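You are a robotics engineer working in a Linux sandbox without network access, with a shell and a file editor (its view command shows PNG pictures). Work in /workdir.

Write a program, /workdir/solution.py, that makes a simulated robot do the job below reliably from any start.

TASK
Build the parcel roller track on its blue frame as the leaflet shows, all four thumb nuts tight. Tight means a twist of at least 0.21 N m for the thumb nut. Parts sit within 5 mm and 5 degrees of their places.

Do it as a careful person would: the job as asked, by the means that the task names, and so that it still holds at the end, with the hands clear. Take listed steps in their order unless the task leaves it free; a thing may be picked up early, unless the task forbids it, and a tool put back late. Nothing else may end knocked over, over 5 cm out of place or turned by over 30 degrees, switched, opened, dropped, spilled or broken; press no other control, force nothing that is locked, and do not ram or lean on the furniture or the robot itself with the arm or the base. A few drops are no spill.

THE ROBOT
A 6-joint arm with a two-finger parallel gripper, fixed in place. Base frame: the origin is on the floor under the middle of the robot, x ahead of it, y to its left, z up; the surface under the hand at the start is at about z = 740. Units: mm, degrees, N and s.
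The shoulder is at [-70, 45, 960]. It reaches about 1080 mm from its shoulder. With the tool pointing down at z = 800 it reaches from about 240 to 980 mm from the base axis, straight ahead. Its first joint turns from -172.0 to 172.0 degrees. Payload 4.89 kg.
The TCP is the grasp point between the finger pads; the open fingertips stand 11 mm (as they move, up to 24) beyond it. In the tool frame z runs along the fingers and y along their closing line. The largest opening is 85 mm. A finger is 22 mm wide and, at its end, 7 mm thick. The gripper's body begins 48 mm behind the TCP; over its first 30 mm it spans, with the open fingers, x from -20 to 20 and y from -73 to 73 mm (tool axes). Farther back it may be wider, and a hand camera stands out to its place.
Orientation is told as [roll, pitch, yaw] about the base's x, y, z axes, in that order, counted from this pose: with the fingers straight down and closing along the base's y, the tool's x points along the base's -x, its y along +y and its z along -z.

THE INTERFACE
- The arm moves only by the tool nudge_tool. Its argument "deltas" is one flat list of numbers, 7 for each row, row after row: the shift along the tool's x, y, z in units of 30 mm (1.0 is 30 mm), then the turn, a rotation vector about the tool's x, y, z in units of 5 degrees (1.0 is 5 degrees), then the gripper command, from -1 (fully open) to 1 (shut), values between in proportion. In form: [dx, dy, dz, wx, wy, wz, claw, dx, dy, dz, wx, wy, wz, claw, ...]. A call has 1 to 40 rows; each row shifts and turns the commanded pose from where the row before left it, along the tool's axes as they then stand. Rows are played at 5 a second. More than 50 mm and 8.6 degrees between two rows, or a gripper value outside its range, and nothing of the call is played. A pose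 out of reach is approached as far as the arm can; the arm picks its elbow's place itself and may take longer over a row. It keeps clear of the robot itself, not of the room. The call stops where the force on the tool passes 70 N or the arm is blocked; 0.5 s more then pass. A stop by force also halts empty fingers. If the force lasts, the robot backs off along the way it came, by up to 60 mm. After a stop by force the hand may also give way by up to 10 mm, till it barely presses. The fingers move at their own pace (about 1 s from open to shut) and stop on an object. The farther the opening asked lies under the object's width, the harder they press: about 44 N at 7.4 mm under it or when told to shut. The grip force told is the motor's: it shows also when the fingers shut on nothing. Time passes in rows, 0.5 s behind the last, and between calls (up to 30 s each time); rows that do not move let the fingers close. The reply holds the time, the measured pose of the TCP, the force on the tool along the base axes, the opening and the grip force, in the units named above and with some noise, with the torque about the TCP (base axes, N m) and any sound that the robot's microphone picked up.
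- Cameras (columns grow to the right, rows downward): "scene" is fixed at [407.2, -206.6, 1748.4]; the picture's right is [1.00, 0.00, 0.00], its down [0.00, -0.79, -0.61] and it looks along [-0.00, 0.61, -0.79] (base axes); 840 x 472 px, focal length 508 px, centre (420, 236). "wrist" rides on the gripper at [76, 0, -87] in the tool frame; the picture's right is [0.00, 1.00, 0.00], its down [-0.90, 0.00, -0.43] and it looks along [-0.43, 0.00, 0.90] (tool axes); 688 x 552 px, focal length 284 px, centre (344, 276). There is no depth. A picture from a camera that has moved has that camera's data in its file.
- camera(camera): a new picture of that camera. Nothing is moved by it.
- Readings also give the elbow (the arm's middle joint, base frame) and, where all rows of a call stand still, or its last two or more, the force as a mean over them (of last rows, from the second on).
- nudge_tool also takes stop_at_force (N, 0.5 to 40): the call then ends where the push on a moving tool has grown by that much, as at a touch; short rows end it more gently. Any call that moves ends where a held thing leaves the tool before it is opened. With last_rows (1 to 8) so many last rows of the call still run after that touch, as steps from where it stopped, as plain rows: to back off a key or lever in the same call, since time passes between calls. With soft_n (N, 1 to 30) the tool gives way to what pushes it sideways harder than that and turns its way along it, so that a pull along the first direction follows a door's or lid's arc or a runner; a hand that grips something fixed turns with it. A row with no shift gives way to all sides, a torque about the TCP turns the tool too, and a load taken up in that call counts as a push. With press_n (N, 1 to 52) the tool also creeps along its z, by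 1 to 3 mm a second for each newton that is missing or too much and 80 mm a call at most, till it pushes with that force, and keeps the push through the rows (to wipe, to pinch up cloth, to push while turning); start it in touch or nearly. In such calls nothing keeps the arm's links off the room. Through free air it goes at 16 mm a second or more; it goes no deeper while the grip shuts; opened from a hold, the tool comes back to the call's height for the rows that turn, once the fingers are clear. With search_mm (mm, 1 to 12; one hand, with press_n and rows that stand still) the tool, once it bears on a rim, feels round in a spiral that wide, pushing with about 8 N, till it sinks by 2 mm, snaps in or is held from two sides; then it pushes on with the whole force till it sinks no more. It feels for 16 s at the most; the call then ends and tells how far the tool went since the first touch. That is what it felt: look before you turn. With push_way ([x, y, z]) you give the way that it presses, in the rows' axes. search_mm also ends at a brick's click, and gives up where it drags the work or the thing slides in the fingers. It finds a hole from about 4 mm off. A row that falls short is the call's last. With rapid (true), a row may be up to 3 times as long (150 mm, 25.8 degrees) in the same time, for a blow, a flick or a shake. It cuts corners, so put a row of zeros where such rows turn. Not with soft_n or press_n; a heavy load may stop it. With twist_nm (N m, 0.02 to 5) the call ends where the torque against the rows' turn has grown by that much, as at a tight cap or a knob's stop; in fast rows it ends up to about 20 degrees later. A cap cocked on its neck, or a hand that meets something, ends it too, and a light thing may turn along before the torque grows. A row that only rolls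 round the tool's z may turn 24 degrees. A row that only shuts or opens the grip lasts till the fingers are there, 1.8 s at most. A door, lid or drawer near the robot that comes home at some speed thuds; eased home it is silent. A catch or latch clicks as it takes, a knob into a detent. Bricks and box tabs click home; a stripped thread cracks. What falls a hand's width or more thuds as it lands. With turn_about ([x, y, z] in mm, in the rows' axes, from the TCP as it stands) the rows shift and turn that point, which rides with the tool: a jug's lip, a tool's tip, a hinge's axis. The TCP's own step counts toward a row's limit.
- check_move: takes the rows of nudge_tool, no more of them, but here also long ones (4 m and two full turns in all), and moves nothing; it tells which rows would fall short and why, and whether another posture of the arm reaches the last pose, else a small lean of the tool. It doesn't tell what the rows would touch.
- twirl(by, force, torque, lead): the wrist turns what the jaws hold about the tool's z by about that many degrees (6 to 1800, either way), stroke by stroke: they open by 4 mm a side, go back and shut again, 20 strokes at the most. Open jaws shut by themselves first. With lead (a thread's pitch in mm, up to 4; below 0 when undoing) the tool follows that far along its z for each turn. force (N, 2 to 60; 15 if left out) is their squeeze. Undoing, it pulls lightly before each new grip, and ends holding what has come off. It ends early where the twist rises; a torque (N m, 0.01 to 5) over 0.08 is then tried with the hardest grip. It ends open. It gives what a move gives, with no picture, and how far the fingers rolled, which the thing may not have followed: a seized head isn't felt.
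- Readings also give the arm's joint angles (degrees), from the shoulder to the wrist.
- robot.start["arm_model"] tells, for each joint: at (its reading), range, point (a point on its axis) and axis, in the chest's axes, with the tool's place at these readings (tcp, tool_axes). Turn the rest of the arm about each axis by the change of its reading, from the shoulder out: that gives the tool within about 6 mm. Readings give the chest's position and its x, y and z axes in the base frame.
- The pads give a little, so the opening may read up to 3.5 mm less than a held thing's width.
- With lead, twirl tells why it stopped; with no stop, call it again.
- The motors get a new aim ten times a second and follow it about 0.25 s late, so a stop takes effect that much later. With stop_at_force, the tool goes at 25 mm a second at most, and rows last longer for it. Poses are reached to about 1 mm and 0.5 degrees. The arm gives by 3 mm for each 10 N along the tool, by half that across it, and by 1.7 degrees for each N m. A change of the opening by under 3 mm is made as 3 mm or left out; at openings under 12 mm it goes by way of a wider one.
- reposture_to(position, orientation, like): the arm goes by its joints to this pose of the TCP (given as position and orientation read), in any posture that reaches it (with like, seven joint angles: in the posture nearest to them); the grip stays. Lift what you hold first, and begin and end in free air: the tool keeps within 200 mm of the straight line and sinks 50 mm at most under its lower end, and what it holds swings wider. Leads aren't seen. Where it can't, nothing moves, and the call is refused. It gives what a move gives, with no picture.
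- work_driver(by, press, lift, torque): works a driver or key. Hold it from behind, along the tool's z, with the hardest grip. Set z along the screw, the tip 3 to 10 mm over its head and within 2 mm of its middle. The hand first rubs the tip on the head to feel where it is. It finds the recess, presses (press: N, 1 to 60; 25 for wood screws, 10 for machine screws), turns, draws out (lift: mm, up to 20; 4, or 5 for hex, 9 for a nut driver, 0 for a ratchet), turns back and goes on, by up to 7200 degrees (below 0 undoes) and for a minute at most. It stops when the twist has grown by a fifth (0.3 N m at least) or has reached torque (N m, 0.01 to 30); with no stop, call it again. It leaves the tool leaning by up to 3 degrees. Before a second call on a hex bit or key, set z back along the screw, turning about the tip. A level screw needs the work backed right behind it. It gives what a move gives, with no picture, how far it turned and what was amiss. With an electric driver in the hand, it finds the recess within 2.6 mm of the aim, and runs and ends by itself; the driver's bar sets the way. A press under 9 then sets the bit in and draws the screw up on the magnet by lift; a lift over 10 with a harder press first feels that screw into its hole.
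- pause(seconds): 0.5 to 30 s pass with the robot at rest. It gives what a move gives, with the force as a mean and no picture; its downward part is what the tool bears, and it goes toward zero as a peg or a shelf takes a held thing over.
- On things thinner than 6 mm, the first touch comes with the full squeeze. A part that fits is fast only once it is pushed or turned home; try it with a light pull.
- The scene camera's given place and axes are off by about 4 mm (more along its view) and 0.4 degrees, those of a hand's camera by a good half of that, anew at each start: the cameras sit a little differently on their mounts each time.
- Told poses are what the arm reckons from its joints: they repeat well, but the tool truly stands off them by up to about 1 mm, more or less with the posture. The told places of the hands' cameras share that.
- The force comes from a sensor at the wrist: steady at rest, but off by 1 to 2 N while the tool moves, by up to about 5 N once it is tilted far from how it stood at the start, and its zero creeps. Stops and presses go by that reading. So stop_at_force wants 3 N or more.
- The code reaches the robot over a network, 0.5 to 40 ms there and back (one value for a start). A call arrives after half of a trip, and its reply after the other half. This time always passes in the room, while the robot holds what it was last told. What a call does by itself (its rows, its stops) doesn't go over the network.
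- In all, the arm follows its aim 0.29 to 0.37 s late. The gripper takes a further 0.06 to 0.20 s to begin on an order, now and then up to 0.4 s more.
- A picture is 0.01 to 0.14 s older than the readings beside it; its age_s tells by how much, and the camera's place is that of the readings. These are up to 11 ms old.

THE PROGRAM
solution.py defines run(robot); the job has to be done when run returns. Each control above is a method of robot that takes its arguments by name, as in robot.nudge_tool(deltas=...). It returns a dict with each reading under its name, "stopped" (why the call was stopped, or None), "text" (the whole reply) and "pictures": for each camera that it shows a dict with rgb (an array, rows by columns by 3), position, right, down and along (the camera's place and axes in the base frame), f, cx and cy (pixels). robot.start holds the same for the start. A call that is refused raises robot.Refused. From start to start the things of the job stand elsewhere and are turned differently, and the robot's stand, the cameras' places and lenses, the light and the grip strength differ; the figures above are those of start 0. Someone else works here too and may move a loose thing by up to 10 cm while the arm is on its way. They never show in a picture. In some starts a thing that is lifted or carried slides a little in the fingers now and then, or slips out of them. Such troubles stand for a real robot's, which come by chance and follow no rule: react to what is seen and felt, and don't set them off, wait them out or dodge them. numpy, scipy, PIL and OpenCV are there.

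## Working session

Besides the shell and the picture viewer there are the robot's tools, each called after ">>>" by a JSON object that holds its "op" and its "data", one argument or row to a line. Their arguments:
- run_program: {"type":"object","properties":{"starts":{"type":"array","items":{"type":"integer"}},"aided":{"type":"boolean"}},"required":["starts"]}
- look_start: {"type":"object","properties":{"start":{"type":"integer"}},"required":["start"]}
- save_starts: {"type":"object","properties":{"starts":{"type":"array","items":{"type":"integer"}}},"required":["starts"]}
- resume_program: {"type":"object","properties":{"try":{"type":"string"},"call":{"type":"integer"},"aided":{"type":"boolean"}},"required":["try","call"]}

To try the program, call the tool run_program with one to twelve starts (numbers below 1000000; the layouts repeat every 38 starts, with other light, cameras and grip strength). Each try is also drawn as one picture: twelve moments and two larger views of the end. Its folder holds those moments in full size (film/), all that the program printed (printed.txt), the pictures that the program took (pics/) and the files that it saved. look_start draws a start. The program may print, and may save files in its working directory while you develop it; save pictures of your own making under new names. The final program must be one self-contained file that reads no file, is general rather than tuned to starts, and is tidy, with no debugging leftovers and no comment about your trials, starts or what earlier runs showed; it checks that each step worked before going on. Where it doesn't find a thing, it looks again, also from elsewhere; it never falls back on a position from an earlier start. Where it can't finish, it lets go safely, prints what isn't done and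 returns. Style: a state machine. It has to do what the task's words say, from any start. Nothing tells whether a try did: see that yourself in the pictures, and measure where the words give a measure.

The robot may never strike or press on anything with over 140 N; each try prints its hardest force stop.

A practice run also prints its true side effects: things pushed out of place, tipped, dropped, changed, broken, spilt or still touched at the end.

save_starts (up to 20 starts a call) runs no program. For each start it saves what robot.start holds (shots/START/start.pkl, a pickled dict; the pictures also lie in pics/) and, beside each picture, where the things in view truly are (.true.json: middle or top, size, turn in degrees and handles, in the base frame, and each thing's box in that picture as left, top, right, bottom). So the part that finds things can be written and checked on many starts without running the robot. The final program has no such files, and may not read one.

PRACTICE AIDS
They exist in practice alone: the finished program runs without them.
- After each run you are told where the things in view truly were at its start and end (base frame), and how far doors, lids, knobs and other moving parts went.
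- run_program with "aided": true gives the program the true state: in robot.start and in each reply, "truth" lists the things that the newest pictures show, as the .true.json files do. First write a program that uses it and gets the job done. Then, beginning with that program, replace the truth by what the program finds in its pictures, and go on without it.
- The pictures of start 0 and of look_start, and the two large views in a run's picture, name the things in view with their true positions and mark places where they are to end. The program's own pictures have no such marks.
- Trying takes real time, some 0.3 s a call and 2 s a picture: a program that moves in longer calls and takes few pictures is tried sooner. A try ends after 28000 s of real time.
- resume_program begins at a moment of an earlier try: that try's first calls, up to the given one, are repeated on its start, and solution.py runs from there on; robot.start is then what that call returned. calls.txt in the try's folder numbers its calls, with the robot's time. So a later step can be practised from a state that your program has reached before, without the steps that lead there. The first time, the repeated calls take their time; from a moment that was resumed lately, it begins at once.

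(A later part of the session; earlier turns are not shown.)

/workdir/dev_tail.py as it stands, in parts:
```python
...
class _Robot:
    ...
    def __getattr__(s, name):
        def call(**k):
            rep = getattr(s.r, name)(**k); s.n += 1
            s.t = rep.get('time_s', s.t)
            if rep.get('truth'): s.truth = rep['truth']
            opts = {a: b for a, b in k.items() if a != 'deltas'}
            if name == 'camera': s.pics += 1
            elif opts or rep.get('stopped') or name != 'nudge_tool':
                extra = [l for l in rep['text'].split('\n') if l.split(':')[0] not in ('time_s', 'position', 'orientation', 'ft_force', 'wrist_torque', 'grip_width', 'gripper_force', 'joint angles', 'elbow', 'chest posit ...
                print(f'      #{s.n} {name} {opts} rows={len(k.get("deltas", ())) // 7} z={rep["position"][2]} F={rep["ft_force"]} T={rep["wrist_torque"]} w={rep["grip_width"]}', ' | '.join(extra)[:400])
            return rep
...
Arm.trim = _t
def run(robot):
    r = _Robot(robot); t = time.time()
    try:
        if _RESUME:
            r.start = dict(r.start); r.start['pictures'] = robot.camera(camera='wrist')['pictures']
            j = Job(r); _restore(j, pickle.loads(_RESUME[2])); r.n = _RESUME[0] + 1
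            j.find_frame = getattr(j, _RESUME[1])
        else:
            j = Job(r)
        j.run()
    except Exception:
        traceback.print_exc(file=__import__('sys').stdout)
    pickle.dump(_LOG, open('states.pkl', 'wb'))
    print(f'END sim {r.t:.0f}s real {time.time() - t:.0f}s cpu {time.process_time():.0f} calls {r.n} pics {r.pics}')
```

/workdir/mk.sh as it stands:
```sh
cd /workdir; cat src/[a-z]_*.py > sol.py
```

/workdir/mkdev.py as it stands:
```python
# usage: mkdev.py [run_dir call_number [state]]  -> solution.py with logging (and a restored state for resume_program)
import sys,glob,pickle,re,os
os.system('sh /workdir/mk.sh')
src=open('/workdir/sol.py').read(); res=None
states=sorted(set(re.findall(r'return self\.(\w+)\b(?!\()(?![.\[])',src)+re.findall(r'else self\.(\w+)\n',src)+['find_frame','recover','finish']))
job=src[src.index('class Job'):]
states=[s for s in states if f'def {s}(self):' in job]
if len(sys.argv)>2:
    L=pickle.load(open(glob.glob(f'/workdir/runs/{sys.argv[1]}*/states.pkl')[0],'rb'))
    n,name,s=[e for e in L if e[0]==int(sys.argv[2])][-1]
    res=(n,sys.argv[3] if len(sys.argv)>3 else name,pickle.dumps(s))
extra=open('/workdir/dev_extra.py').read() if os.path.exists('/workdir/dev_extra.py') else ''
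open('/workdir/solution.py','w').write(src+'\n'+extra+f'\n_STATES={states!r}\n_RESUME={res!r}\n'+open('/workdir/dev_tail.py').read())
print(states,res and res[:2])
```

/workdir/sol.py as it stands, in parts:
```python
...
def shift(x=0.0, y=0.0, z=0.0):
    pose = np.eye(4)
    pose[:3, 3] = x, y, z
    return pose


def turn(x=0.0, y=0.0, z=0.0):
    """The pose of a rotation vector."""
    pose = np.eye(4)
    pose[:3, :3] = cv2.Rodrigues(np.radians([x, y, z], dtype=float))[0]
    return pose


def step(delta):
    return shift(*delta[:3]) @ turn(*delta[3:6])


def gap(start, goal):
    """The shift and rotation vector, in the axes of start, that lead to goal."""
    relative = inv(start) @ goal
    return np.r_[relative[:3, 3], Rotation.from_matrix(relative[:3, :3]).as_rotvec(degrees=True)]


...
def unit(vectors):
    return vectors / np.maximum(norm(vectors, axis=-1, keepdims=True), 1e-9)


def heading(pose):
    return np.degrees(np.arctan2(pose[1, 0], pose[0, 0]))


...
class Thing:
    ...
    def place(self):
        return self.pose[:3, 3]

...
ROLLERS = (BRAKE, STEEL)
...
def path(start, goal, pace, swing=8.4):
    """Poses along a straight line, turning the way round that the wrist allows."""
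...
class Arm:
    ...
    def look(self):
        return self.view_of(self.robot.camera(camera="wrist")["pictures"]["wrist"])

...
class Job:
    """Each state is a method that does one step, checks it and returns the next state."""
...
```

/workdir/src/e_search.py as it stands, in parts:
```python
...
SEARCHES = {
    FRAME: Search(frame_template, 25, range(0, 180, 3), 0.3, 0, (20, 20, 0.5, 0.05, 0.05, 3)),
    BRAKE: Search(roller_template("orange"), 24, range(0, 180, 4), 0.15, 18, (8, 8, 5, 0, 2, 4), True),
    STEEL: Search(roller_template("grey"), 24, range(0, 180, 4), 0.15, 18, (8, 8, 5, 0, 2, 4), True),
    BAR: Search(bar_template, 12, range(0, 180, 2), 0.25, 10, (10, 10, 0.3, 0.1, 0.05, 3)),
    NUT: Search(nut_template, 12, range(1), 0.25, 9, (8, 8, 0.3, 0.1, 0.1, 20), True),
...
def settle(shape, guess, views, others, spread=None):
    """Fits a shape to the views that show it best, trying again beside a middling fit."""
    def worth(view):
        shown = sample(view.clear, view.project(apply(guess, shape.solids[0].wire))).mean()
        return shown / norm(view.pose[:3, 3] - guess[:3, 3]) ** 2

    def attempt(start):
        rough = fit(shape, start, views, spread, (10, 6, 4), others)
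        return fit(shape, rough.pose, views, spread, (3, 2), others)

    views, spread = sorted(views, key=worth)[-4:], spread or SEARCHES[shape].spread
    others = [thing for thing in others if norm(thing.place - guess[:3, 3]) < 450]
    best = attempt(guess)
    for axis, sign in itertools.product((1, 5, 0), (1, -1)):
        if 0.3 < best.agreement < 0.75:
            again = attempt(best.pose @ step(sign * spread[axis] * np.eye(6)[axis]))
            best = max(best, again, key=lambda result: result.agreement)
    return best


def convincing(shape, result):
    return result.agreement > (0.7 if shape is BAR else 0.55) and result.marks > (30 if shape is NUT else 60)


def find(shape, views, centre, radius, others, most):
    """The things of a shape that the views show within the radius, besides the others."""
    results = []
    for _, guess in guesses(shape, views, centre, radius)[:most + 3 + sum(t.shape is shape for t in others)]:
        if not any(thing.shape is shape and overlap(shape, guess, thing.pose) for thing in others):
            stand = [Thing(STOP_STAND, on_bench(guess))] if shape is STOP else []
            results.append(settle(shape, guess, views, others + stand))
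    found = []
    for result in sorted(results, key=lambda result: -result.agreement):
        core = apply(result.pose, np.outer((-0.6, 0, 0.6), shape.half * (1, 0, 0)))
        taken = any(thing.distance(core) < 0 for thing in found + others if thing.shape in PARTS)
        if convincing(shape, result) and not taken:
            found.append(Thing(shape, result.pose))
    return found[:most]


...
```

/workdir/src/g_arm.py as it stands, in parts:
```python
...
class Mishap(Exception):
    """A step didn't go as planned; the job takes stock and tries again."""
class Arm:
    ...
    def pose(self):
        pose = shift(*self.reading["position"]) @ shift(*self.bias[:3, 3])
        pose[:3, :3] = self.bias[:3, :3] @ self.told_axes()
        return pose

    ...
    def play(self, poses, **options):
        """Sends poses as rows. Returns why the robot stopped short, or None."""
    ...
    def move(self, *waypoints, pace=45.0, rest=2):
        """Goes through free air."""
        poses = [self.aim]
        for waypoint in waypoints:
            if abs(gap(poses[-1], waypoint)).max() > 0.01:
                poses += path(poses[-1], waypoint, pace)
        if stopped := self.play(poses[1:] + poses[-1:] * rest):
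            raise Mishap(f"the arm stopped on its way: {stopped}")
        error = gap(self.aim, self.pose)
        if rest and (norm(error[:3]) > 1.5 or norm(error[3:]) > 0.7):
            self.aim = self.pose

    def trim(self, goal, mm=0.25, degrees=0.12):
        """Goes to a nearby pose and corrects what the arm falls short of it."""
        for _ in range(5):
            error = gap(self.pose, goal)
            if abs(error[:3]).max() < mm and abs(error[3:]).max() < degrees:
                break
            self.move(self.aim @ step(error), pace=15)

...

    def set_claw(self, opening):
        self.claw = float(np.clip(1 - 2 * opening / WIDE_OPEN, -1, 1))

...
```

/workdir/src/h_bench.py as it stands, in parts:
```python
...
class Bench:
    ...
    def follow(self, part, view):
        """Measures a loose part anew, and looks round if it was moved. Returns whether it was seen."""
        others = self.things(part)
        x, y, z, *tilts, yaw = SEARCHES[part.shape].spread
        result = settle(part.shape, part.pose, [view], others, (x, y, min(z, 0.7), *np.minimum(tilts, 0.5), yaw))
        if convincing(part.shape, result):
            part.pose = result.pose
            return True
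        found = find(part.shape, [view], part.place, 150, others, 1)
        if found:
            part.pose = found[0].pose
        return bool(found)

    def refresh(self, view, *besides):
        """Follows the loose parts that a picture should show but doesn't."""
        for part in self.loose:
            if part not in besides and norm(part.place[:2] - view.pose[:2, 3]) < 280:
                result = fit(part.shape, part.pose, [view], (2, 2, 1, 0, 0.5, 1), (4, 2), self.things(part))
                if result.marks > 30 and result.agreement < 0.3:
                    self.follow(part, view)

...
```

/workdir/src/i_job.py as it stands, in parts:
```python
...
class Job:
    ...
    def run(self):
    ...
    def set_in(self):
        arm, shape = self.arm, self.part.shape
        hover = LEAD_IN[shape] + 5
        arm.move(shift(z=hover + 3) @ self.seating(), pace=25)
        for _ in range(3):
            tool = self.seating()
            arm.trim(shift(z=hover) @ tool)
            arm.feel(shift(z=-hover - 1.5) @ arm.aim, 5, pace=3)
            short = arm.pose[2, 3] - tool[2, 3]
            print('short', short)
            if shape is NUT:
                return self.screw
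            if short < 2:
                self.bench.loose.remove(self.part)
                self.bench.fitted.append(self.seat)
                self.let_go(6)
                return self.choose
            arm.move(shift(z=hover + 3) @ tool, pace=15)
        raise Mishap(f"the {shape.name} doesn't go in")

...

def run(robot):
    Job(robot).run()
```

```bash
cd /workdir; python3 - <<'E'
s=open('src/h_bench.py').read()
i=s.index('        x, y, z, *tilts, yaw'); j=s.index('    def refresh')
s=s[:i]+'''        spread = np.minimum(SEARCHES[part.shape].spread, (9, 9, 0.05, 0.02, 0.02, 20))
        result = settle(part.shape, part.pose, [view], others, spread)
        found = [] if result.agreement > 0.7 else find(part.shape, [view], part.place, 150, others, 1)
        if found or convincing(part.shape, result):
            part.pose = found[0].pose if found else result.pose
            return True
        return False

'''+s[j:]
open('src/h_bench.py','w').write(s)
s=open('src/e_search.py').read()
s=s.replace('spread or SEARCHES[shape].spread','SEARCHES[shape].spread if spread is None else spread')
s=s.replace('''            found.append(Thing(shape, result.pose))
''','''            level = shift(*result.pose[:3, 3]) @ turn(z=heading(result.pose))
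            found.append(Thing(shape, level if norm(gap(level, result.pose)) < 1.8 else result.pose))
''')
open('src/e_search.py','w').write(s)
s=open('src/g_arm.py').read()
i=s.index('        error = gap(self.aim, self.pose)'); j=s.index('    def set_claw')
s=s[:i]+'''        if rest:
            error = gap(self.aim, self.pose)
            self.aim = self.aim @ step(error * (1 if norm(error[:3]) > 1.5 or norm(error[3:]) > 0.7 else 0.2))

    def feel(self, goal, force, pace=5.0):
        """Goes straight toward a pose till it touches something. Returns whether it did."""
        start, line = self.aim, goal[:3, 3] - self.aim[:3, 3]
        stopped = self.play(path(start, goal, pace), stop_at_force=force)
        if stopped and "as much as was asked" not in stopped:
            raise Mishap(f"the arm stopped on its way: {stopped}")
        if stopped:
            self.aim = shift(*unit(line) * (unit(line) @ (self.pose - goal)[:3, 3])) @ goal
        return bool(stopped)

'''+s[j:]
open('src/g_arm.py','w').write(s)
s=open('src/i_job.py').read()
s=s.replace('''            arm.trim(shift(z=hover) @ tool)
            arm.feel(shift(z=-hover - 1.5) @ arm.aim, 5, pace=3)
''','''            arm.move(shift(z=hover - 2) @ tool, pace=2, rest=0)
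            print('error', gap(shift(z=hover - 2) @ tool, arm.pose))
            arm.feel(shift(z=-1.5) @ tool, 6, pace=3)
''').replace("if short < 2:","if short < (4.5 if shape in ROLLERS else 2):")
open('src/i_job.py','w').write(s)
s=open('dev_tail.py').read()
i=s.index('_trim = '); j=s.index('def run(robot)')
s=s[:i]+s[j:]
s=s.replace("'chest position', 'chest axes')]","'chest position', 'chest axes', \"joints allow a turn about the tool's z of\")]").replace("' | '.join(extra)[:400])","' | '.join(extra).replace('the force on the tool changed by as much as was asked; the commanded pose now lies on the row\\'s line, as far along as the tool got', 'touch')[:500])")
s=s.replace("print(f'END","print('\\n' * 0 + f'END")
open('dev_tail.py','w').write(s)
E
python3 mkdev.py
```

```text
['approach', 'calibrate', 'carry', 'choose', 'find_frame', 'finish', 'park', 'recover', 'screw', 'set_in', 'survey', 'take'] None
```

>>> {"op": "run_program", "data": {
  "starts": [4]
}}

```text
start 4: the program ran to its end; ended at 274 s after 181 calls; force stops 0; side effects: none; picture: runs/011_start4/film.png
truly, at the start (base frame, mm): steel roller middle [788.0, 453.0, 757.0], turned 93.0 degrees; steel roller middle [476.0, 549.0, 763.0], turned -8.0 degrees; steel roller middle [571.0, 535.0, 763.0], turned -8.0 degrees; brake roller middle [597.0, 130.0, 754.0], turned 21.0 degrees; steel roller middle [523.0, 542.0, 763.0], turned -8.0 degrees; steel roller middle [618.0, 528.0, 763.0], turned -8.0 degrees; brake roller middle [429.0, 556.0, 763.0], turned -8.0 degrees; guide bar middle [585.0, -90.0, 750.0], turned 5.0 degrees; guide bar middle [582.0, -142.0, 750.0], turned 0.0 degrees; end stop middle [655.0, -219.0, 790.0], turned -105.0 degrees; thumb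 nut middle [507.0, -255.0, 749.0], turned 173.0 degrees; thumb nut middle [583.0, -304.0, 749.0], turned 133.0 degrees; thumb nut middle [841.0, -150.0, 749.0], turned -7.0 degrees; thumb nut middle [784.0, -310.0, 749.0], turned -63.0 degrees; slotted block middle [655.0, -219.0, 755.0], turned -105.0 degrees; red tape gun middle [584.0, -646.0, 769.0], turned 10.0 degrees
truly, at the end (base frame, mm): steel roller middle [590.0, 267.0, 775.0], turned 90.0 degrees; steel roller middle [590.0, 313.0, 775.0], turned -90.0 degrees; steel roller middle [591.0, 129.0, 775.0], turned -90.0 degrees; brake roller middle [590.0, 175.0, 775.0], turned -90.0 degrees; steel roller middle [590.0, 221.0, 775.0], turned -90.0 degrees; steel roller middle [589.0, 83.0, 775.0], turned -90.0 degrees; brake roller middle [589.0, 37.0, 775.0], turned -90.0 degrees; guide bar middle [678.0, 175.0, 795.0], turned 90.0 degrees; guide bar middle [568.0, -42.0, 750.0], turned 8.0 degrees; end stop middle [655.0, -219.0, 790.0], turned -105.0 degrees; thumb nut middle [507.0, -255.0, 749.0], turned 173.0 degrees; thumb nut middle [583.0, -304.0, 749.0], turned 133.0 degrees; thumb nut middle [841.0, -150.0, 749.0], turned -7.0 degrees; thumb nut middle [784.0, -310.0, 749.0], turned -63.0 degrees; slotted block middle [655.0, -219.0, 755.0], turned -105.0 degrees; leaflet middle [906.0, 201.0, 873.0], turned -86.0 degrees
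8]
[224s #145 pic46 cpu21] set_in steel roller [-353.   28.   57.]
      pic47 in hand [-0.06 -0.03  0.28  0.    0.08 -0.03] agree 0.87/95 w=27.7 F=[0.5, 0.8, -1.6]
      pic48 in hand [-0.   -0.01  0.28  0.   -0.06  0.01] agree 0.94/95 w=27.7 F=[-0.1, -0.3, -1.2]
error [ 0.15 -0.69  0.75 -0.06 -0.14 -0.11]
      #150 nudge_tool {'stop_at_force': 6} rows=7 z=789.6 F=[0.3, -0.5, -1.4] T=[0.07, 0.04, 0.04] w=27.7 stopped in row 7: touch
short 0.24772405282135423
[233s #152 pic48 cpu21] choose steel roller [92.  0. 56.]
[233s #152 pic48 cpu21] approach guide bar [265.  -5.  10.]
      follow guide bar True [ 0.16  0.   -0.01  0.    0.   -0.01] agree 0.99/312
      follow guide bar True [0.16 0.26 0.01 0.   0.   0.  ] agree 1.00/248
[237s #156 pic50 cpu21] take guide bar [265.  -4.  10.]
      #158 nudge_tool {'stop_at_force': 8} rows=9 z=770.2 F=[0.2, -0.8, 0.4] T=[0.12, 0.03, 0.01] w=33.6 
[244s #160 pic50 cpu21] carry guide bar [265.  -4.  10.]
      pic51 in hand [ 0.08 -0.19 -0.15  0.    0.06  0.08] agree 1.00/120 w=19.9 F=[-0.3, -0.5, -1.8]
[249s #163 pic51 cpu21] set_in guide bar [265.  -5.  45.]
      pic52 in hand [ 0.03 -0.02 -0.02 -0.    0.14 -0.02] agree 1.00/120 w=19.9 F=[0.0, -0.2, -1.0]
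      pic53 in hand [ 0.04  0.09  0.15 -0.    0.09  0.05] agree 0.97/120 w=19.9 F=[0.1, 0.0, -0.3]
error [ 0.93 -0.57 -0.57  0.    0.06  0.11]
      #168 nudge_tool {'stop_at_force': 6} rows=13 z=815.3 F=[0.1, -0.1, 2.8] T=[-0.12, 0.08, 0.02] w=19.9 
short 0.264022831272996
[258s #170 pic53 cpu21] choose guide bar [-0. 89. 95.]
[258s #170 pic53 cpu21] approach guide bar [317.  -8.  11.]
      follow guide bar True [ 0.19 -0.28 -0.03  0.    0.01 -0.11] agree 0.99/312
      follow guide bar True [-0.03 -0.05 -0.04 -0.    0.01  0.  ] agree 0.97/250
[263s #174 pic55 cpu22] take guide bar [317.  -7.  11.]
      #176 nudge_tool {'stop_at_force': 8} rows=9 z=770.8 F=[0.0, -0.3, 0.6] T=[0.06, 0.0, 0.01] w=32.5 
[270s #178 pic55 cpu22] carry guide bar [317.  -7.  11.]
      pic56 in hand [ 0.24 -0.14 -0.39  0.   -0.21 -0.05] agree 1.00/121 w=19.9 F=[-0.2, -0.2, -1.4]
      #181 nudge_tool {} rows=16 z=875.4 F=[-0.1, -0.5, 0.4] T=[0.09, -0.02, 0.0] w=0.0 stopped in row 9: the held thing left the tool; the commanded pose is now the measured one
carry: the arm stopped on its way: stopped in row 9: the held thing left the tool; the commanded pose is now the measured one
[274s #181 pic56 cpu22] recover guide bar [317.  -8.  45.]
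END sim 274s real 214s cpu 22 calls 181 pics 56
```

View /workdir/runs/011_start4/film.png

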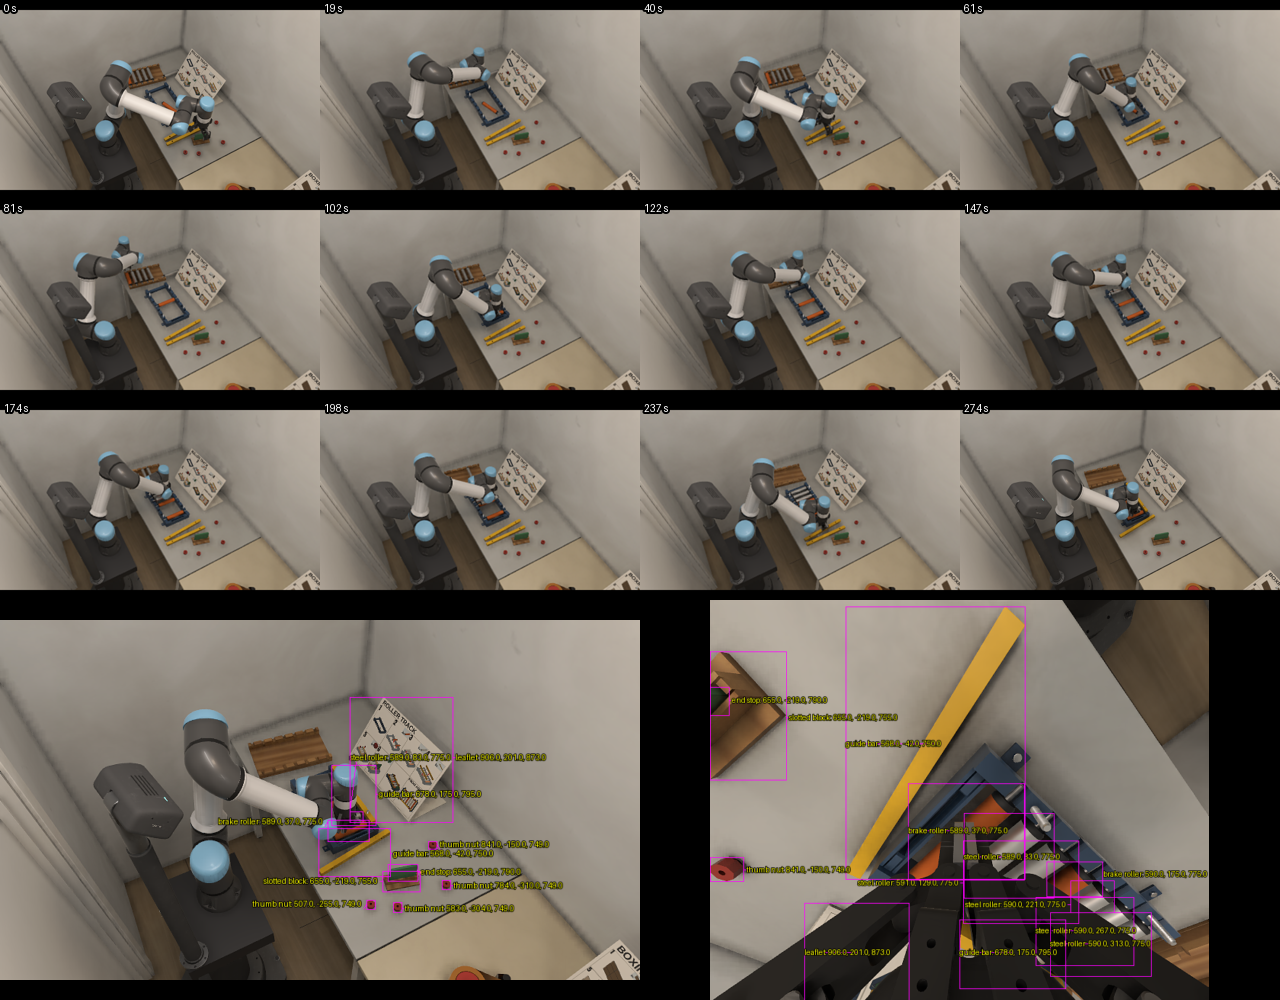

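```bash
cd /workdir; grep -vE "follow|take|choose|#.*rows=(9|10) " runs/011_start4/printed.txt | cut -c1-150 | head -80
```

```text
[0s #0 pic0 cpu0] find_frame  
[4s #3 pic2 cpu2] calibrate  
[23s #14 pic7 cpu5] survey  
[40s #26 pic13 cpu17] approach brake roller [45.  7. 14.]
[63s #34 pic15 cpu18] carry brake roller [45.  8. 14.]
      pic16 in hand [ 0.15 -0.17 -0.21 -0.   -0.05 -0.11] agree 0.99/97 w=27.7 F=[-0.3, 0.4, -2.5]
[70s #37 pic16 cpu18] set_in brake roller [45.  8. 49.]
      pic17 in hand [ 0.02 -0.01 -0.13 -0.    0.01 -0.02] agree 0.92/97 w=27.7 F=[0.1, -0.3, -1.8]
      pic18 in hand [ 0.04 -0.01  0.09  0.   -0.18 -0.01] agree 0.94/97 w=27.7 F=[0.0, -0.5, -1.4]
error [-0.28  0.13  0.26 -0.06 -0.19 -0.1 ]
      #42 nudge_tool {'stop_at_force': 6} rows=7 z=789.8 F=[0.6, -0.4, -1.0] T=[0.06, 0.07, 0.01] w=27.7 
short -0.25879306731314955
[77s #44 pic18 cpu18] approach brake roller [-380. -162.   23.]
[89s #52 pic20 cpu18] carry brake roller [-381. -162.   23.]
      pic21 in hand [-0.01 -0.22  0.11  0.    0.54 -0.01] agree 0.91/97 w=28.0 F=[0.2, -0.1, -2.3]
[96s #55 pic21 cpu18] set_in brake roller [-381. -161.   58.]
      pic22 in hand [-0.1  -0.01  0.02  0.    0.38 -0.01] agree 0.97/97 w=28.0 F=[0.0, 0.6, -1.7]
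      pic23 in hand [-0.11  0.    0.18  0.    0.29  0.05] agree 0.91/98 w=28.0 F=[0.4, -0.3, -1.3]
error [-0.2  -0.08 -0.52  0.01  0.14 -0.08]
      #60 nudge_tool {'stop_at_force': 6} rows=7 z=791.7 F=[-0.1, -0.2, -2.2] T=[0.02, -0.08, 0.03] w=28.0 stopped in row 7: touch
short 2.824207030291973
[104s #62 pic23 cpu19] approach steel roller [-374. -115.   23.]
[117s #70 pic25 cpu19] carry steel roller [-373. -114.   23.]
      pic26 in hand [ 0.12 -0.16 -0.04  0.    0.   -0.03] agree 0.92/97 w=28.0 F=[0.0, 0.2, -2.2]
[122s #73 pic26 cpu19] set_in steel roller [-373. -115.   58.]
      pic27 in hand [ 0.01  0.01 -0.14 -0.   -0.01 -0.04] agree 0.87/97 w=28.0 F=[0.3, 0.5, -1.2]
      pic28 in hand [ 0.02  0.01  0.06  0.   -0.05 -0.  ] agree 0.76/97 w=27.7 F=[0.0, 0.1, -1.1]
error [ 0.18 -0.01 -0.66 -0.08 -0.13 -0.13]
      #78 nudge_tool {'stop_at_force': 6} rows=7 z=790.3 F=[0.7, 0.0, 1.9] T=[0.03, 0.09, 0.05] w=27.7 
short 0.25757497663505546
[130s #80 pic28 cpu19] approach steel roller [-279.  197.   16.]
[141s #88 pic30 cpu19] carry steel roller [-279.  197.   16.]
      pic31 in hand [ 0.08 -0.2   0.13  0.    0.    0.  ] agree 0.94/98 w=27.7 F=[0.0, 0.1, -2.5]
[147s #91 pic31 cpu19] set_in steel roller [-278.  198.   52.]
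      pic32 in hand [-0.03  0.01  0.08  0.    0.09 -0.01] agree 0.89/98 w=27.7 F=[-0.1, 0.3, -1.4]
      pic33 in hand [-0.01  0.01  0.13  0.   -0.01  0.02] agree 0.93/98 w=27.7 F=[0.4, -0.6, -0.8]
error [ 0.25 -0.05 -0.55  0.08  0.17  0.21]
      #96 nudge_tool {'stop_at_force': 6} rows=7 z=790.1 F=[-0.2, -0.2, 1.1] T=[0.01, -0.11, 0.01] w=27.7 
short -0.04662373854864654
[155s #98 pic33 cpu20] approach steel roller [-367.  -67.   23.]
[167s #106 pic35 cpu20] carry steel roller [-367.  -67.   23.]
      pic36 in hand [ 0.11 -0.15  0.08  0.    0.01 -0.02] agree 0.92/98 w=27.7 F=[0.2, -0.8, -1.7]
[173s #109 pic36 cpu20] set_in steel roller [-366.  -67.   58.]
      pic37 in hand [-0.05 -0.03 -0.01 -0.    0.1  -0.02] agree 0.88/99 w=27.7 F=[0.1, 0.1, -1.6]
      pic38 in hand [ 0.01  0.01  0.12  0.   -0.04  0.02] agree 0.94/98 w=27.7 F=[-0.1, -0.8, -1.4]
error [-0.12 -0.35 -0.29  0.18 -0.17 -0.08]
      #114 nudge_tool {'stop_at_force': 6} rows=7 z=790.4 F=[0.5, -0.1, 0.8] T=[0.08, 0.26, 0.02] w=27.7 
short 0.08957897985385443
[180s #116 pic38 cpu20] approach steel roller [-360.  -20.   23.]
[192s #124 pic40 cpu20] carry steel roller [-360.  -20.   23.]
      pic41 in hand [ 0.06 -0.18 -0.01  0.    0.08 -0.01] agree 0.90/97 w=27.7 F=[0.4, -0.1, -1.7]
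[198s #127 pic41 cpu20] set_in steel roller [-360.  -19.   59.]
      pic42 in hand [-0.07 -0.03 -0.28 -0.    0.06 -0.04] agree 0.90/98 w=27.7 F=[-0.3, 0.8, -1.8]
      pic43 in hand [-0.02  0.01 -0.05 -0.    0.11  0.04] agree 0.85/98 w=27.7 F=[0.6, 0.0, -1.6]
error [-0.01 -0.28 -0.2   0.34  0.26 -0.26]
      #132 nudge_tool {'stop_at_force': 6} rows=7 z=790.8 F=[0.2, -0.4, 0.0] T=[0.07, -0.12, 0.01] w=27.7 stopped in row 7: touch
short 0.7949964073466163
[206s #134 pic43 cpu21] approach steel roller [-353.   28.   23.]
[217s #142 pic45 cpu21] carry steel roller [-353.   28.   23.]
      pic46 in hand [ 0.08 -0.14  0.21  0.   -0.07  0.11] agree 0.87/95 w=27.7 F=[0.0, -0.4, -1.8]
[224s #145 pic46 cpu21] set_in steel roller [-353.   28.   57.]
      pic47 in hand [-0.06 -0.03  0.28  0.    0.08 -0.03] agree 0.87/95 w=27.7 F=[0.5, 0.8, -1.6]
      pic48 in hand [-0.   -0.01  0.28  0.   -0.06  0.01] agree 0.94/95 w=27.7 F=[-0.1, -0.3, -1.2]
error [ 0.15 -0.69  0.75 -0.06 -0.14 -0.11]
      #150 nudge_tool {'stop_at_force': 6} rows=7 z=789.6 F=[0.3, -0.5, -1.4] T=[0.07, 0.04, 0.04] w=27.7 stopped in row 7: touch
short 0.24772405282135423
[233s #152 pic48 cpu21] approach guide bar [265.  -5.  10.]
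[244s #160 pic50 cpu21] carry guide bar [265.  -4.  10.]
      pic51 in hand [ 0.08 -0.19 -0.15  0.    0.06  0.08] agree 1.00/120 w=19.9 F=[-0.3, -0.5, -1.8]
[249s #163 pic51 cpu21] set_in guide bar [265.  -5.  45.]
      pic52 in hand [ 0.03 -0.02 -0.02 -0.    0.14 -0.02] agree 1.00/120 w=19.9 F=[0.0, -0.2, -1.0]
      pic53 in hand [ 0.04  0.09  0.15 -0.    0.09  0.05] agree 0.97/120 w=19.9 F=[0.1, 0.0, -0.3]
error [ 0.93 -0.57 -0.57  0.    0.06  0.11]
      #168 nudge_tool {'stop_at_force': 6} rows=13 z=815.3 F=[0.1, -0.1, 2.8] T=[-0.12, 0.08, 0.02] w=19.9 
short 0.264022831272996
[258s #170 pic53 cpu21] approach guide bar [317.  -8.  11.]
[270s #178 pic55 cpu22] carry guide bar [317.  -7.  11.]
      pic56 in hand [ 0.24 -0.14 -0.39  0.   -0.21 -0.05] agree 1.00/121 w=19.9 F=[-0.2, -0.2, -1.4]
      #181 nudge_tool {} rows=16 z=875.4 F=[-0.1, -0.5, 0.4] T=[0.09, -0.02, 0.0] w=0.0 stopped in row 9: the held thing left the tool; the commanded 
carry: the arm stopped on its way: stopped in row 9: the held thing left the tool; the commanded pose is now the measured one
```

```bash
cd /workdir; cat > dev_extra.py <<'E'
_choose=Job.choose
def _c(self):
    b=self.bench
    if b.seats[8] not in b.fitted: b.fitted.append(b.seats[8])
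    return _choose(self)
Job.choose=_c
def _screw(self):
    arm=self.arm; z0=(self.seat.pose@inv(self.in_hand))[2,3]
    def show(t): print(t,'above seat %.2f'%(arm.pose[2,3]-z0), 'xy',(arm.pose[:2,3]-self.seat.place[:2]).round(2),'yaw %.1f'%heading(arm.pose), arm.reading['joint angles'][-1], arm.reading['time_s'])
    show('touch'); arm.look()
    arm.play([arm.aim]*5,press_n=6); arm.aim=arm.pose; show('pressed'); arm.look()
    for k in range(3):
        arm.reading=self.robot.twirl(by=720,force=20,torque=0.3,lead=1.25); arm.aim=arm.pose; show('twirled'); print(arm.reading['text'][-500:])
        arm.look()
Job.screw=_screw
E
python3 mkdev.py 011 170 choose
```

```text
['approach', 'calibrate', 'carry', 'choose', 'find_frame', 'finish', 'park', 'recover', 'screw', 'set_in', 'survey', 'take'] (170, 'choose')
```

>>> {"op": "resume_program", "data": {
  "try": "011_start4",
  "call": 170,
  "aided": true
}}

```text
start 4: the program ran to its end; ended at 274 s after 12 calls; force stops 0; side effects: none; picture: runs/012_start4/film.png
truly, at the start (base frame, mm): steel roller middle [788.0, 453.0, 757.0], turned 93.0 degrees; steel roller middle [476.0, 549.0, 763.0], turned -8.0 degrees; steel roller middle [571.0, 535.0, 763.0], turned -8.0 degrees; brake roller middle [597.0, 130.0, 754.0], turned 21.0 degrees; steel roller middle [523.0, 542.0, 763.0], turned -8.0 degrees; steel roller middle [618.0, 528.0, 763.0], turned -8.0 degrees; brake roller middle [429.0, 556.0, 763.0], turned -8.0 degrees; guide bar middle [585.0, -90.0, 750.0], turned 5.0 degrees; guide bar middle [582.0, -142.0, 750.0], turned 0.0 degrees; end stop middle [655.0, -219.0, 790.0], turned -105.0 degrees; thumb nut middle [507.0, -255.0, 749.0], turned 173.0 degrees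; thumb nut middle [583.0, -304.0, 749.0], turned 133.0 degrees; thumb nut middle [841.0, -150.0, 749.0], turned -7.0 degrees; thumb nut middle [784.0, -310.0, 749.0], turned -63.0 degrees; slotted block middle [655.0, -219.0, 755.0], turned -105.0 degrees; red tape gun middle [584.0, -646.0, 769.0], turned 10.0 degrees
truly, at the end (base frame, mm): steel roller middle [590.0, 267.0, 775.0], turned 90.0 degrees; steel roller middle [590.0, 313.0, 775.0], turned -90.0 degrees; steel roller middle [591.0, 129.0, 775.0], turned -90.0 degrees; brake roller middle [590.0, 175.0, 775.0], turned -90.0 degrees; steel roller middle [590.0, 221.0, 775.0], turned -90.0 degrees; steel roller middle [589.0, 83.0, 775.0], turned -90.0 degrees; brake roller middle [589.0, 37.0, 775.0], turned -90.0 degrees; guide bar middle [678.0, 175.0, 795.0], turned 90.0 degrees; guide bar middle [582.0, -142.0, 750.0], turned 0.0 degrees; end stop middle [655.0, -219.0, 790.0], turned -105.0 degrees; thumb nut middle [507.0, -255.0, 749.0], turned 173.0 degrees; thumb nut middle [583.0, -304.0, 749.0], turned 133.0 degrees; thumb nut middle [802.0, -46.0, 749.0], turned 1.0 degrees; thumb nut middle [784.0, -310.0, 749.0], turned -63.0 degrees; leaflet middle [906.0, 201.0, 873.0], turned -86.0 degrees; slotted block middle [655.0, -219.0, 755.0], turned -105.0 degrees
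[0s #171 pic0 cpu0] choose guide bar [317.  -8.  11.]
[0s #171 pic0 cpu1] approach thumb nut [325. 251.  10.]
      follow thumb nut True [ 0.89 -0.   -0.    0.   -0.   -0.12] agree 1.00/66
      follow thumb nut True [ 0.17 -0.08  0.    0.   -0.    0.49] agree 0.83/66
[263s #175 pic2 cpu1] take thumb nut [325. 252.  10.]
      #177 nudge_tool {'stop_at_force': 8} rows=9 z=768.0 F=[0.3, -0.5, 0.6] T=[0.08, 0.03, 0.02] w=39.2 
[269s #179 pic2 cpu1] carry thumb nut [325. 252.  10.]
      pic3 in hand [-0.08 -0.25 -0.2   0.01 -0.05 -0.  ] agree 0.73/41 w=26.9 F=[0.4, -0.4, -0.2]
      #182 nudge_tool {} rows=21 z=871.5 F=[-0.1, -0.4, 0.6] T=[0.08, -0.03, 0.0] w=0.0 heard: thud | stopped in row 10: the held thing left the tool; the commanded pose is now the measured one
carry: the arm stopped on its way: stopped in row 10: the held thing left the tool; the commanded pose is now the measured one
[274s #182 pic3 cpu1] recover thumb nut [325. 252.  45.]
END sim 274s real 13s cpu 1 calls 182 pics 3
```

```bash
cd /workdir; python3 - <<'E'
s=open('dev_extra.py').read(); open('dev_extra.py','w').write(s[s.index('def _screw'):])
s=open('dev_tail.py').read()
s=s.replace("def run(robot):\n    r = _Robot(robot); t = time.time()","""def run(robot):
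    import contextlib, io
    out = io.StringIO()
    with contextlib.redirect_stdout(out): _run(robot)
    text = out.getvalue(); open('log.txt', 'w').write(text); lines = text.split('\\n')
    print('\\n'.join([l[:170] for l in lines if l and l[0] not in ' [' and not l.startswith(('error', 'short'))][-_TAIL:]))
_TAIL = 12
def _run(robot):
    r = _Robot(robot); t = time.time()""")
open('dev_tail.py','w').write(s)
E
python3 mkdev.py
```

```text
['approach', 'calibrate', 'carry', 'choose', 'find_frame', 'finish', 'park', 'recover', 'screw', 'set_in', 'survey', 'take'] None
```

>>> {"op": "run_program", "data": {
  "starts": [5,7,8]
}}

```text
start 5: the program ran to its end; ended at 114 s after 69 calls; force stops 0; side effects: none; picture: runs/013_start5/film.png
truly, at the start (base frame, mm): steel roller middle [857.0, -311.0, 754.0], turned 150.0 degrees; steel roller middle [561.0, -48.0, 763.0], turned -36.0 degrees; steel roller middle [639.0, -104.0, 763.0], turned -36.0 degrees; brake roller middle [717.0, -160.0, 763.0], turned -36.0 degrees; steel roller middle [409.0, -312.0, 754.0], turned 146.0 degrees; steel roller middle [678.0, -132.0, 763.0], turned -36.0 degrees; brake roller middle [522.0, -20.0, 763.0], turned -36.0 degrees; guide bar middle [233.0, -507.0, 750.0], turned -53.0 degrees; guide bar middle [191.0, -556.0, 750.0], turned -45.0 degrees; end stop middle [88.0, -607.0, 790.0], turned -137.0 degrees; thumb nut middle [165.0, -682.0, 749.0], turned 127.0 degrees; thumb nut middle [238.0, -704.0, 749.0], turned 156.0 degrees; thumb nut middle [-3.0, -645.0, 749.0], turned -177.0 degrees; thumb nut middle [256.0, -297.0, 749.0], turned 170.0 degrees; roller cradle middle [639.0, -104.0, 754.0], turned -36.0 degrees
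truly, at the end (base frame, mm): steel roller middle [857.0, -311.0, 754.0], turned 150.0 degrees; steel roller middle [561.0, -48.0, 763.0], turned -36.0 degrees; steel roller middle [639.0, -104.0, 763.0], turned -36.0 degrees; brake roller middle [400.0, -364.0, 775.0], turned -135.0 degrees; steel roller middle [340.0, -193.0, 754.0], turned 146.0 degrees; steel roller middle [678.0, -132.0, 763.0], turned -36.0 degrees; brake roller middle [523.0, -21.0, 763.0], turned -36.0 degrees; guide bar middle [233.0, -507.0, 750.0], turned -53.0 degrees; guide bar middle [191.0, -556.0, 750.0], turned -45.0 degrees; end stop middle [88.0, -607.0, 790.0], turned -137.0 degrees; thumb nut middle [165.0, -682.0, 749.0], turned 127.0 degrees; thumb nut middle [238.0, -704.0, 749.0], turned 156.0 degrees; thumb nut middle [-3.0, -645.0, 749.0], turned -177.0 degrees; thumb nut middle [256.0, -297.0, 749.0], turned 170.0 degrees; roller cradle middle [639.0, -104.0, 754.0], turned -36.0 degrees
carry: the arm stopped on its way: stopped in row 5: the held thing left the tool; the commanded pose is now the measured one
END sim 114s real 96s cpu 19 calls 69 pics 24

start 7: the program ran to its end; ended at 317 s after 215 calls; force stops 0; side effects: track guide0 is still touched; picture: runs/013_start7/film.png
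truly, at the start (base frame, mm): steel roller middle [723.0, -361.0, 757.0], turned 17.0 degrees; steel roller middle [529.0, -108.0, 763.0], turned -55.0 degrees; steel roller middle [584.0, -187.0, 763.0], turned -55.0 degrees; brake roller middle [639.0, -265.0, 763.0], turned -55.0 degrees; steel roller middle [557.0, -148.0, 763.0], turned -55.0 degrees; steel roller middle [304.0, -245.0, 754.0], turned 163.0 degrees; brake roller middle [502.0, -69.0, 763.0], turned -55.0 degrees; guide bar middle [164.0, -598.0, 750.0], turned -30.0 degrees; guide bar middle [347.0, -448.0, 750.0], turned 39.0 degrees; end stop middle [201.0, -817.0, 790.0], turned -154.0 degrees; thumb nut middle [-89.0, -707.0, 749.0], turned -108.0 degrees; thumb nut middle [83.0, -784.0, 749.0], turned 158.0 degrees; thumb nut middle [216.0, -481.0, 749.0], turned 160.0 degrees; thumb nut middle [5.0, -745.0, 749.0], turned 35.0 degrees; slotted block middle [201.0, -817.0, 755.0], turned -154.0 degrees; leaflet middle [520.0, -667.0, 873.0], turned -128.0 degrees
truly, at the end (base frame, mm): steel roller middle [394.0, -370.0, 775.0], turned 45.0 degrees; steel roller middle [426.0, -337.0, 775.0], turned 45.0 degrees; steel roller middle [296.0, -468.0, 775.0], turned -135.0 degrees; brake roller middle [232.0, -532.0, 775.0], turned -135.0 degrees; steel roller middle [362.0, -403.0, 775.0], turned -135.0 degrees; steel roller middle [265.0, -500.0, 775.0], turned -135.0 degrees; brake roller middle [330.0, -436.0, 775.0], turned -135.0 degrees; guide bar middle [420.0, -469.0, 835.0], turned 45.0 degrees; guide bar middle [257.0, -761.0, 750.0], turned 135.0 degrees; end stop middle [201.0, -817.0, 790.0], turned -154.0 degrees; thumb nut middle [-89.0, -707.0, 749.0], turned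 -108.0 degrees; thumb nut middle [83.0, -784.0, 749.0], turned 158.0 degrees; thumb nut middle [145.0, -421.0, 749.0], turned 163.0 degrees; thumb nut middle [5.0, -745.0, 749.0], turned 35.0 degrees; leaflet middle [520.0, -667.0, 873.0], turned -128.0 degrees; slotted block middle [201.0, -817.0, 755.0], turned -154.0 degrees
set_in: the guide bar doesn't go in
END sim 317s real 266s cpu 28 calls 215 pics 65

start 8: the program ran to its end; ended at 356 s after 233 calls; force stops 0; side effects: none; picture: runs/013_start8/film.png
truly, at the start (base frame, mm): steel roller middle [802.0, -379.0, 754.0], turned 121.0 degrees; steel roller middle [462.0, -91.0, 754.0], turned 138.0 degrees; steel roller middle [622.0, -198.0, 763.0], turned -45.0 degrees; brake roller middle [690.0, -266.0, 763.0], turned -45.0 degrees; steel roller middle [472.0, -379.0, 759.0], turned 110.0 degrees; steel roller middle [656.0, -232.0, 763.0], turned -45.0 degrees; brake roller middle [521.0, -97.0, 763.0], turned -45.0 degrees; guide bar middle [247.0, -591.0, 750.0], turned 127.0 degrees; guide bar middle [187.0, -633.0, 750.0], turned -45.0 degrees; end stop middle [167.0, -725.0, 790.0], turned -107.0 degrees; thumb nut middle [-17.0, -628.0, 749.0], turned 124.0 degrees; thumb nut middle [231.0, -817.0, 749.0], turned -169.0 degrees; thumb nut middle [53.0, -654.0, 749.0], turned 162.0 degrees; thumb nut middle [19.0, -539.0, 749.0], turned 98.0 degrees; leaflet middle [600.0, -677.0, 873.0], turned -124.0 degrees
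truly, at the end (base frame, mm): steel roller middle [497.0, -337.0, 775.0], turned 45.0 degrees; steel roller middle [334.0, -500.0, 775.0], turned 45.0 degrees; steel roller middle [464.0, -370.0, 775.0], turned -135.0 degrees; brake roller middle [400.0, -435.0, 775.0], turned -135.0 degrees; steel roller middle [367.0, -467.0, 775.0], turned 45.0 degrees; steel roller middle [433.0, -402.0, 775.0], turned -135.0 degrees; brake roller middle [302.0, -532.0, 775.0], turned -135.0 degrees; guide bar middle [338.0, -373.0, 795.0], turned -135.0 degrees; guide bar middle [462.0, -498.0, 795.0], turned 45.0 degrees; end stop middle [167.0, -725.0, 790.0], turned -107.0 degrees; thumb nut middle [-17.0, -628.0, 749.0], turned 124.0 degrees; thumb nut middle [231.0, -817.0, 749.0], turned -169.0 degrees; thumb nut middle [522.0, -492.0, 753.0], turned -123.0 degrees; thumb nut middle [19.0, -539.0, 749.0], turned 98.0 degrees; roller cradle middle [622.0, -198.0, 754.0], turned -45.0 degrees; leaflet middle [600.0, -677.0, 873.0], turned -124.0 degrees
mean force: [-0.06, -0.44, -0.75]
wrist_torque: [0.08, -0.01, -0.01]
grip_width: 0.0
gripper_force: 30.8
joint angles: [-54.6, 30.5, 0.0, 97.2, 126.0, 85.9, -39.8]
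elbow: [191.0, -172.1, 1326.0]
chest position: [0.0, 0.1, 960.1]
chest axes: [[1.0, 0.0, 0.0], [0.0, 1.0, 0.0], [0.0, 0.0, 1.0]]
fingers rolled: 0.0
strokes: 0
stopped: the jaws are shut, and hold nothing
END sim 356s real 282s cpu 23 calls 233 pics 73
```

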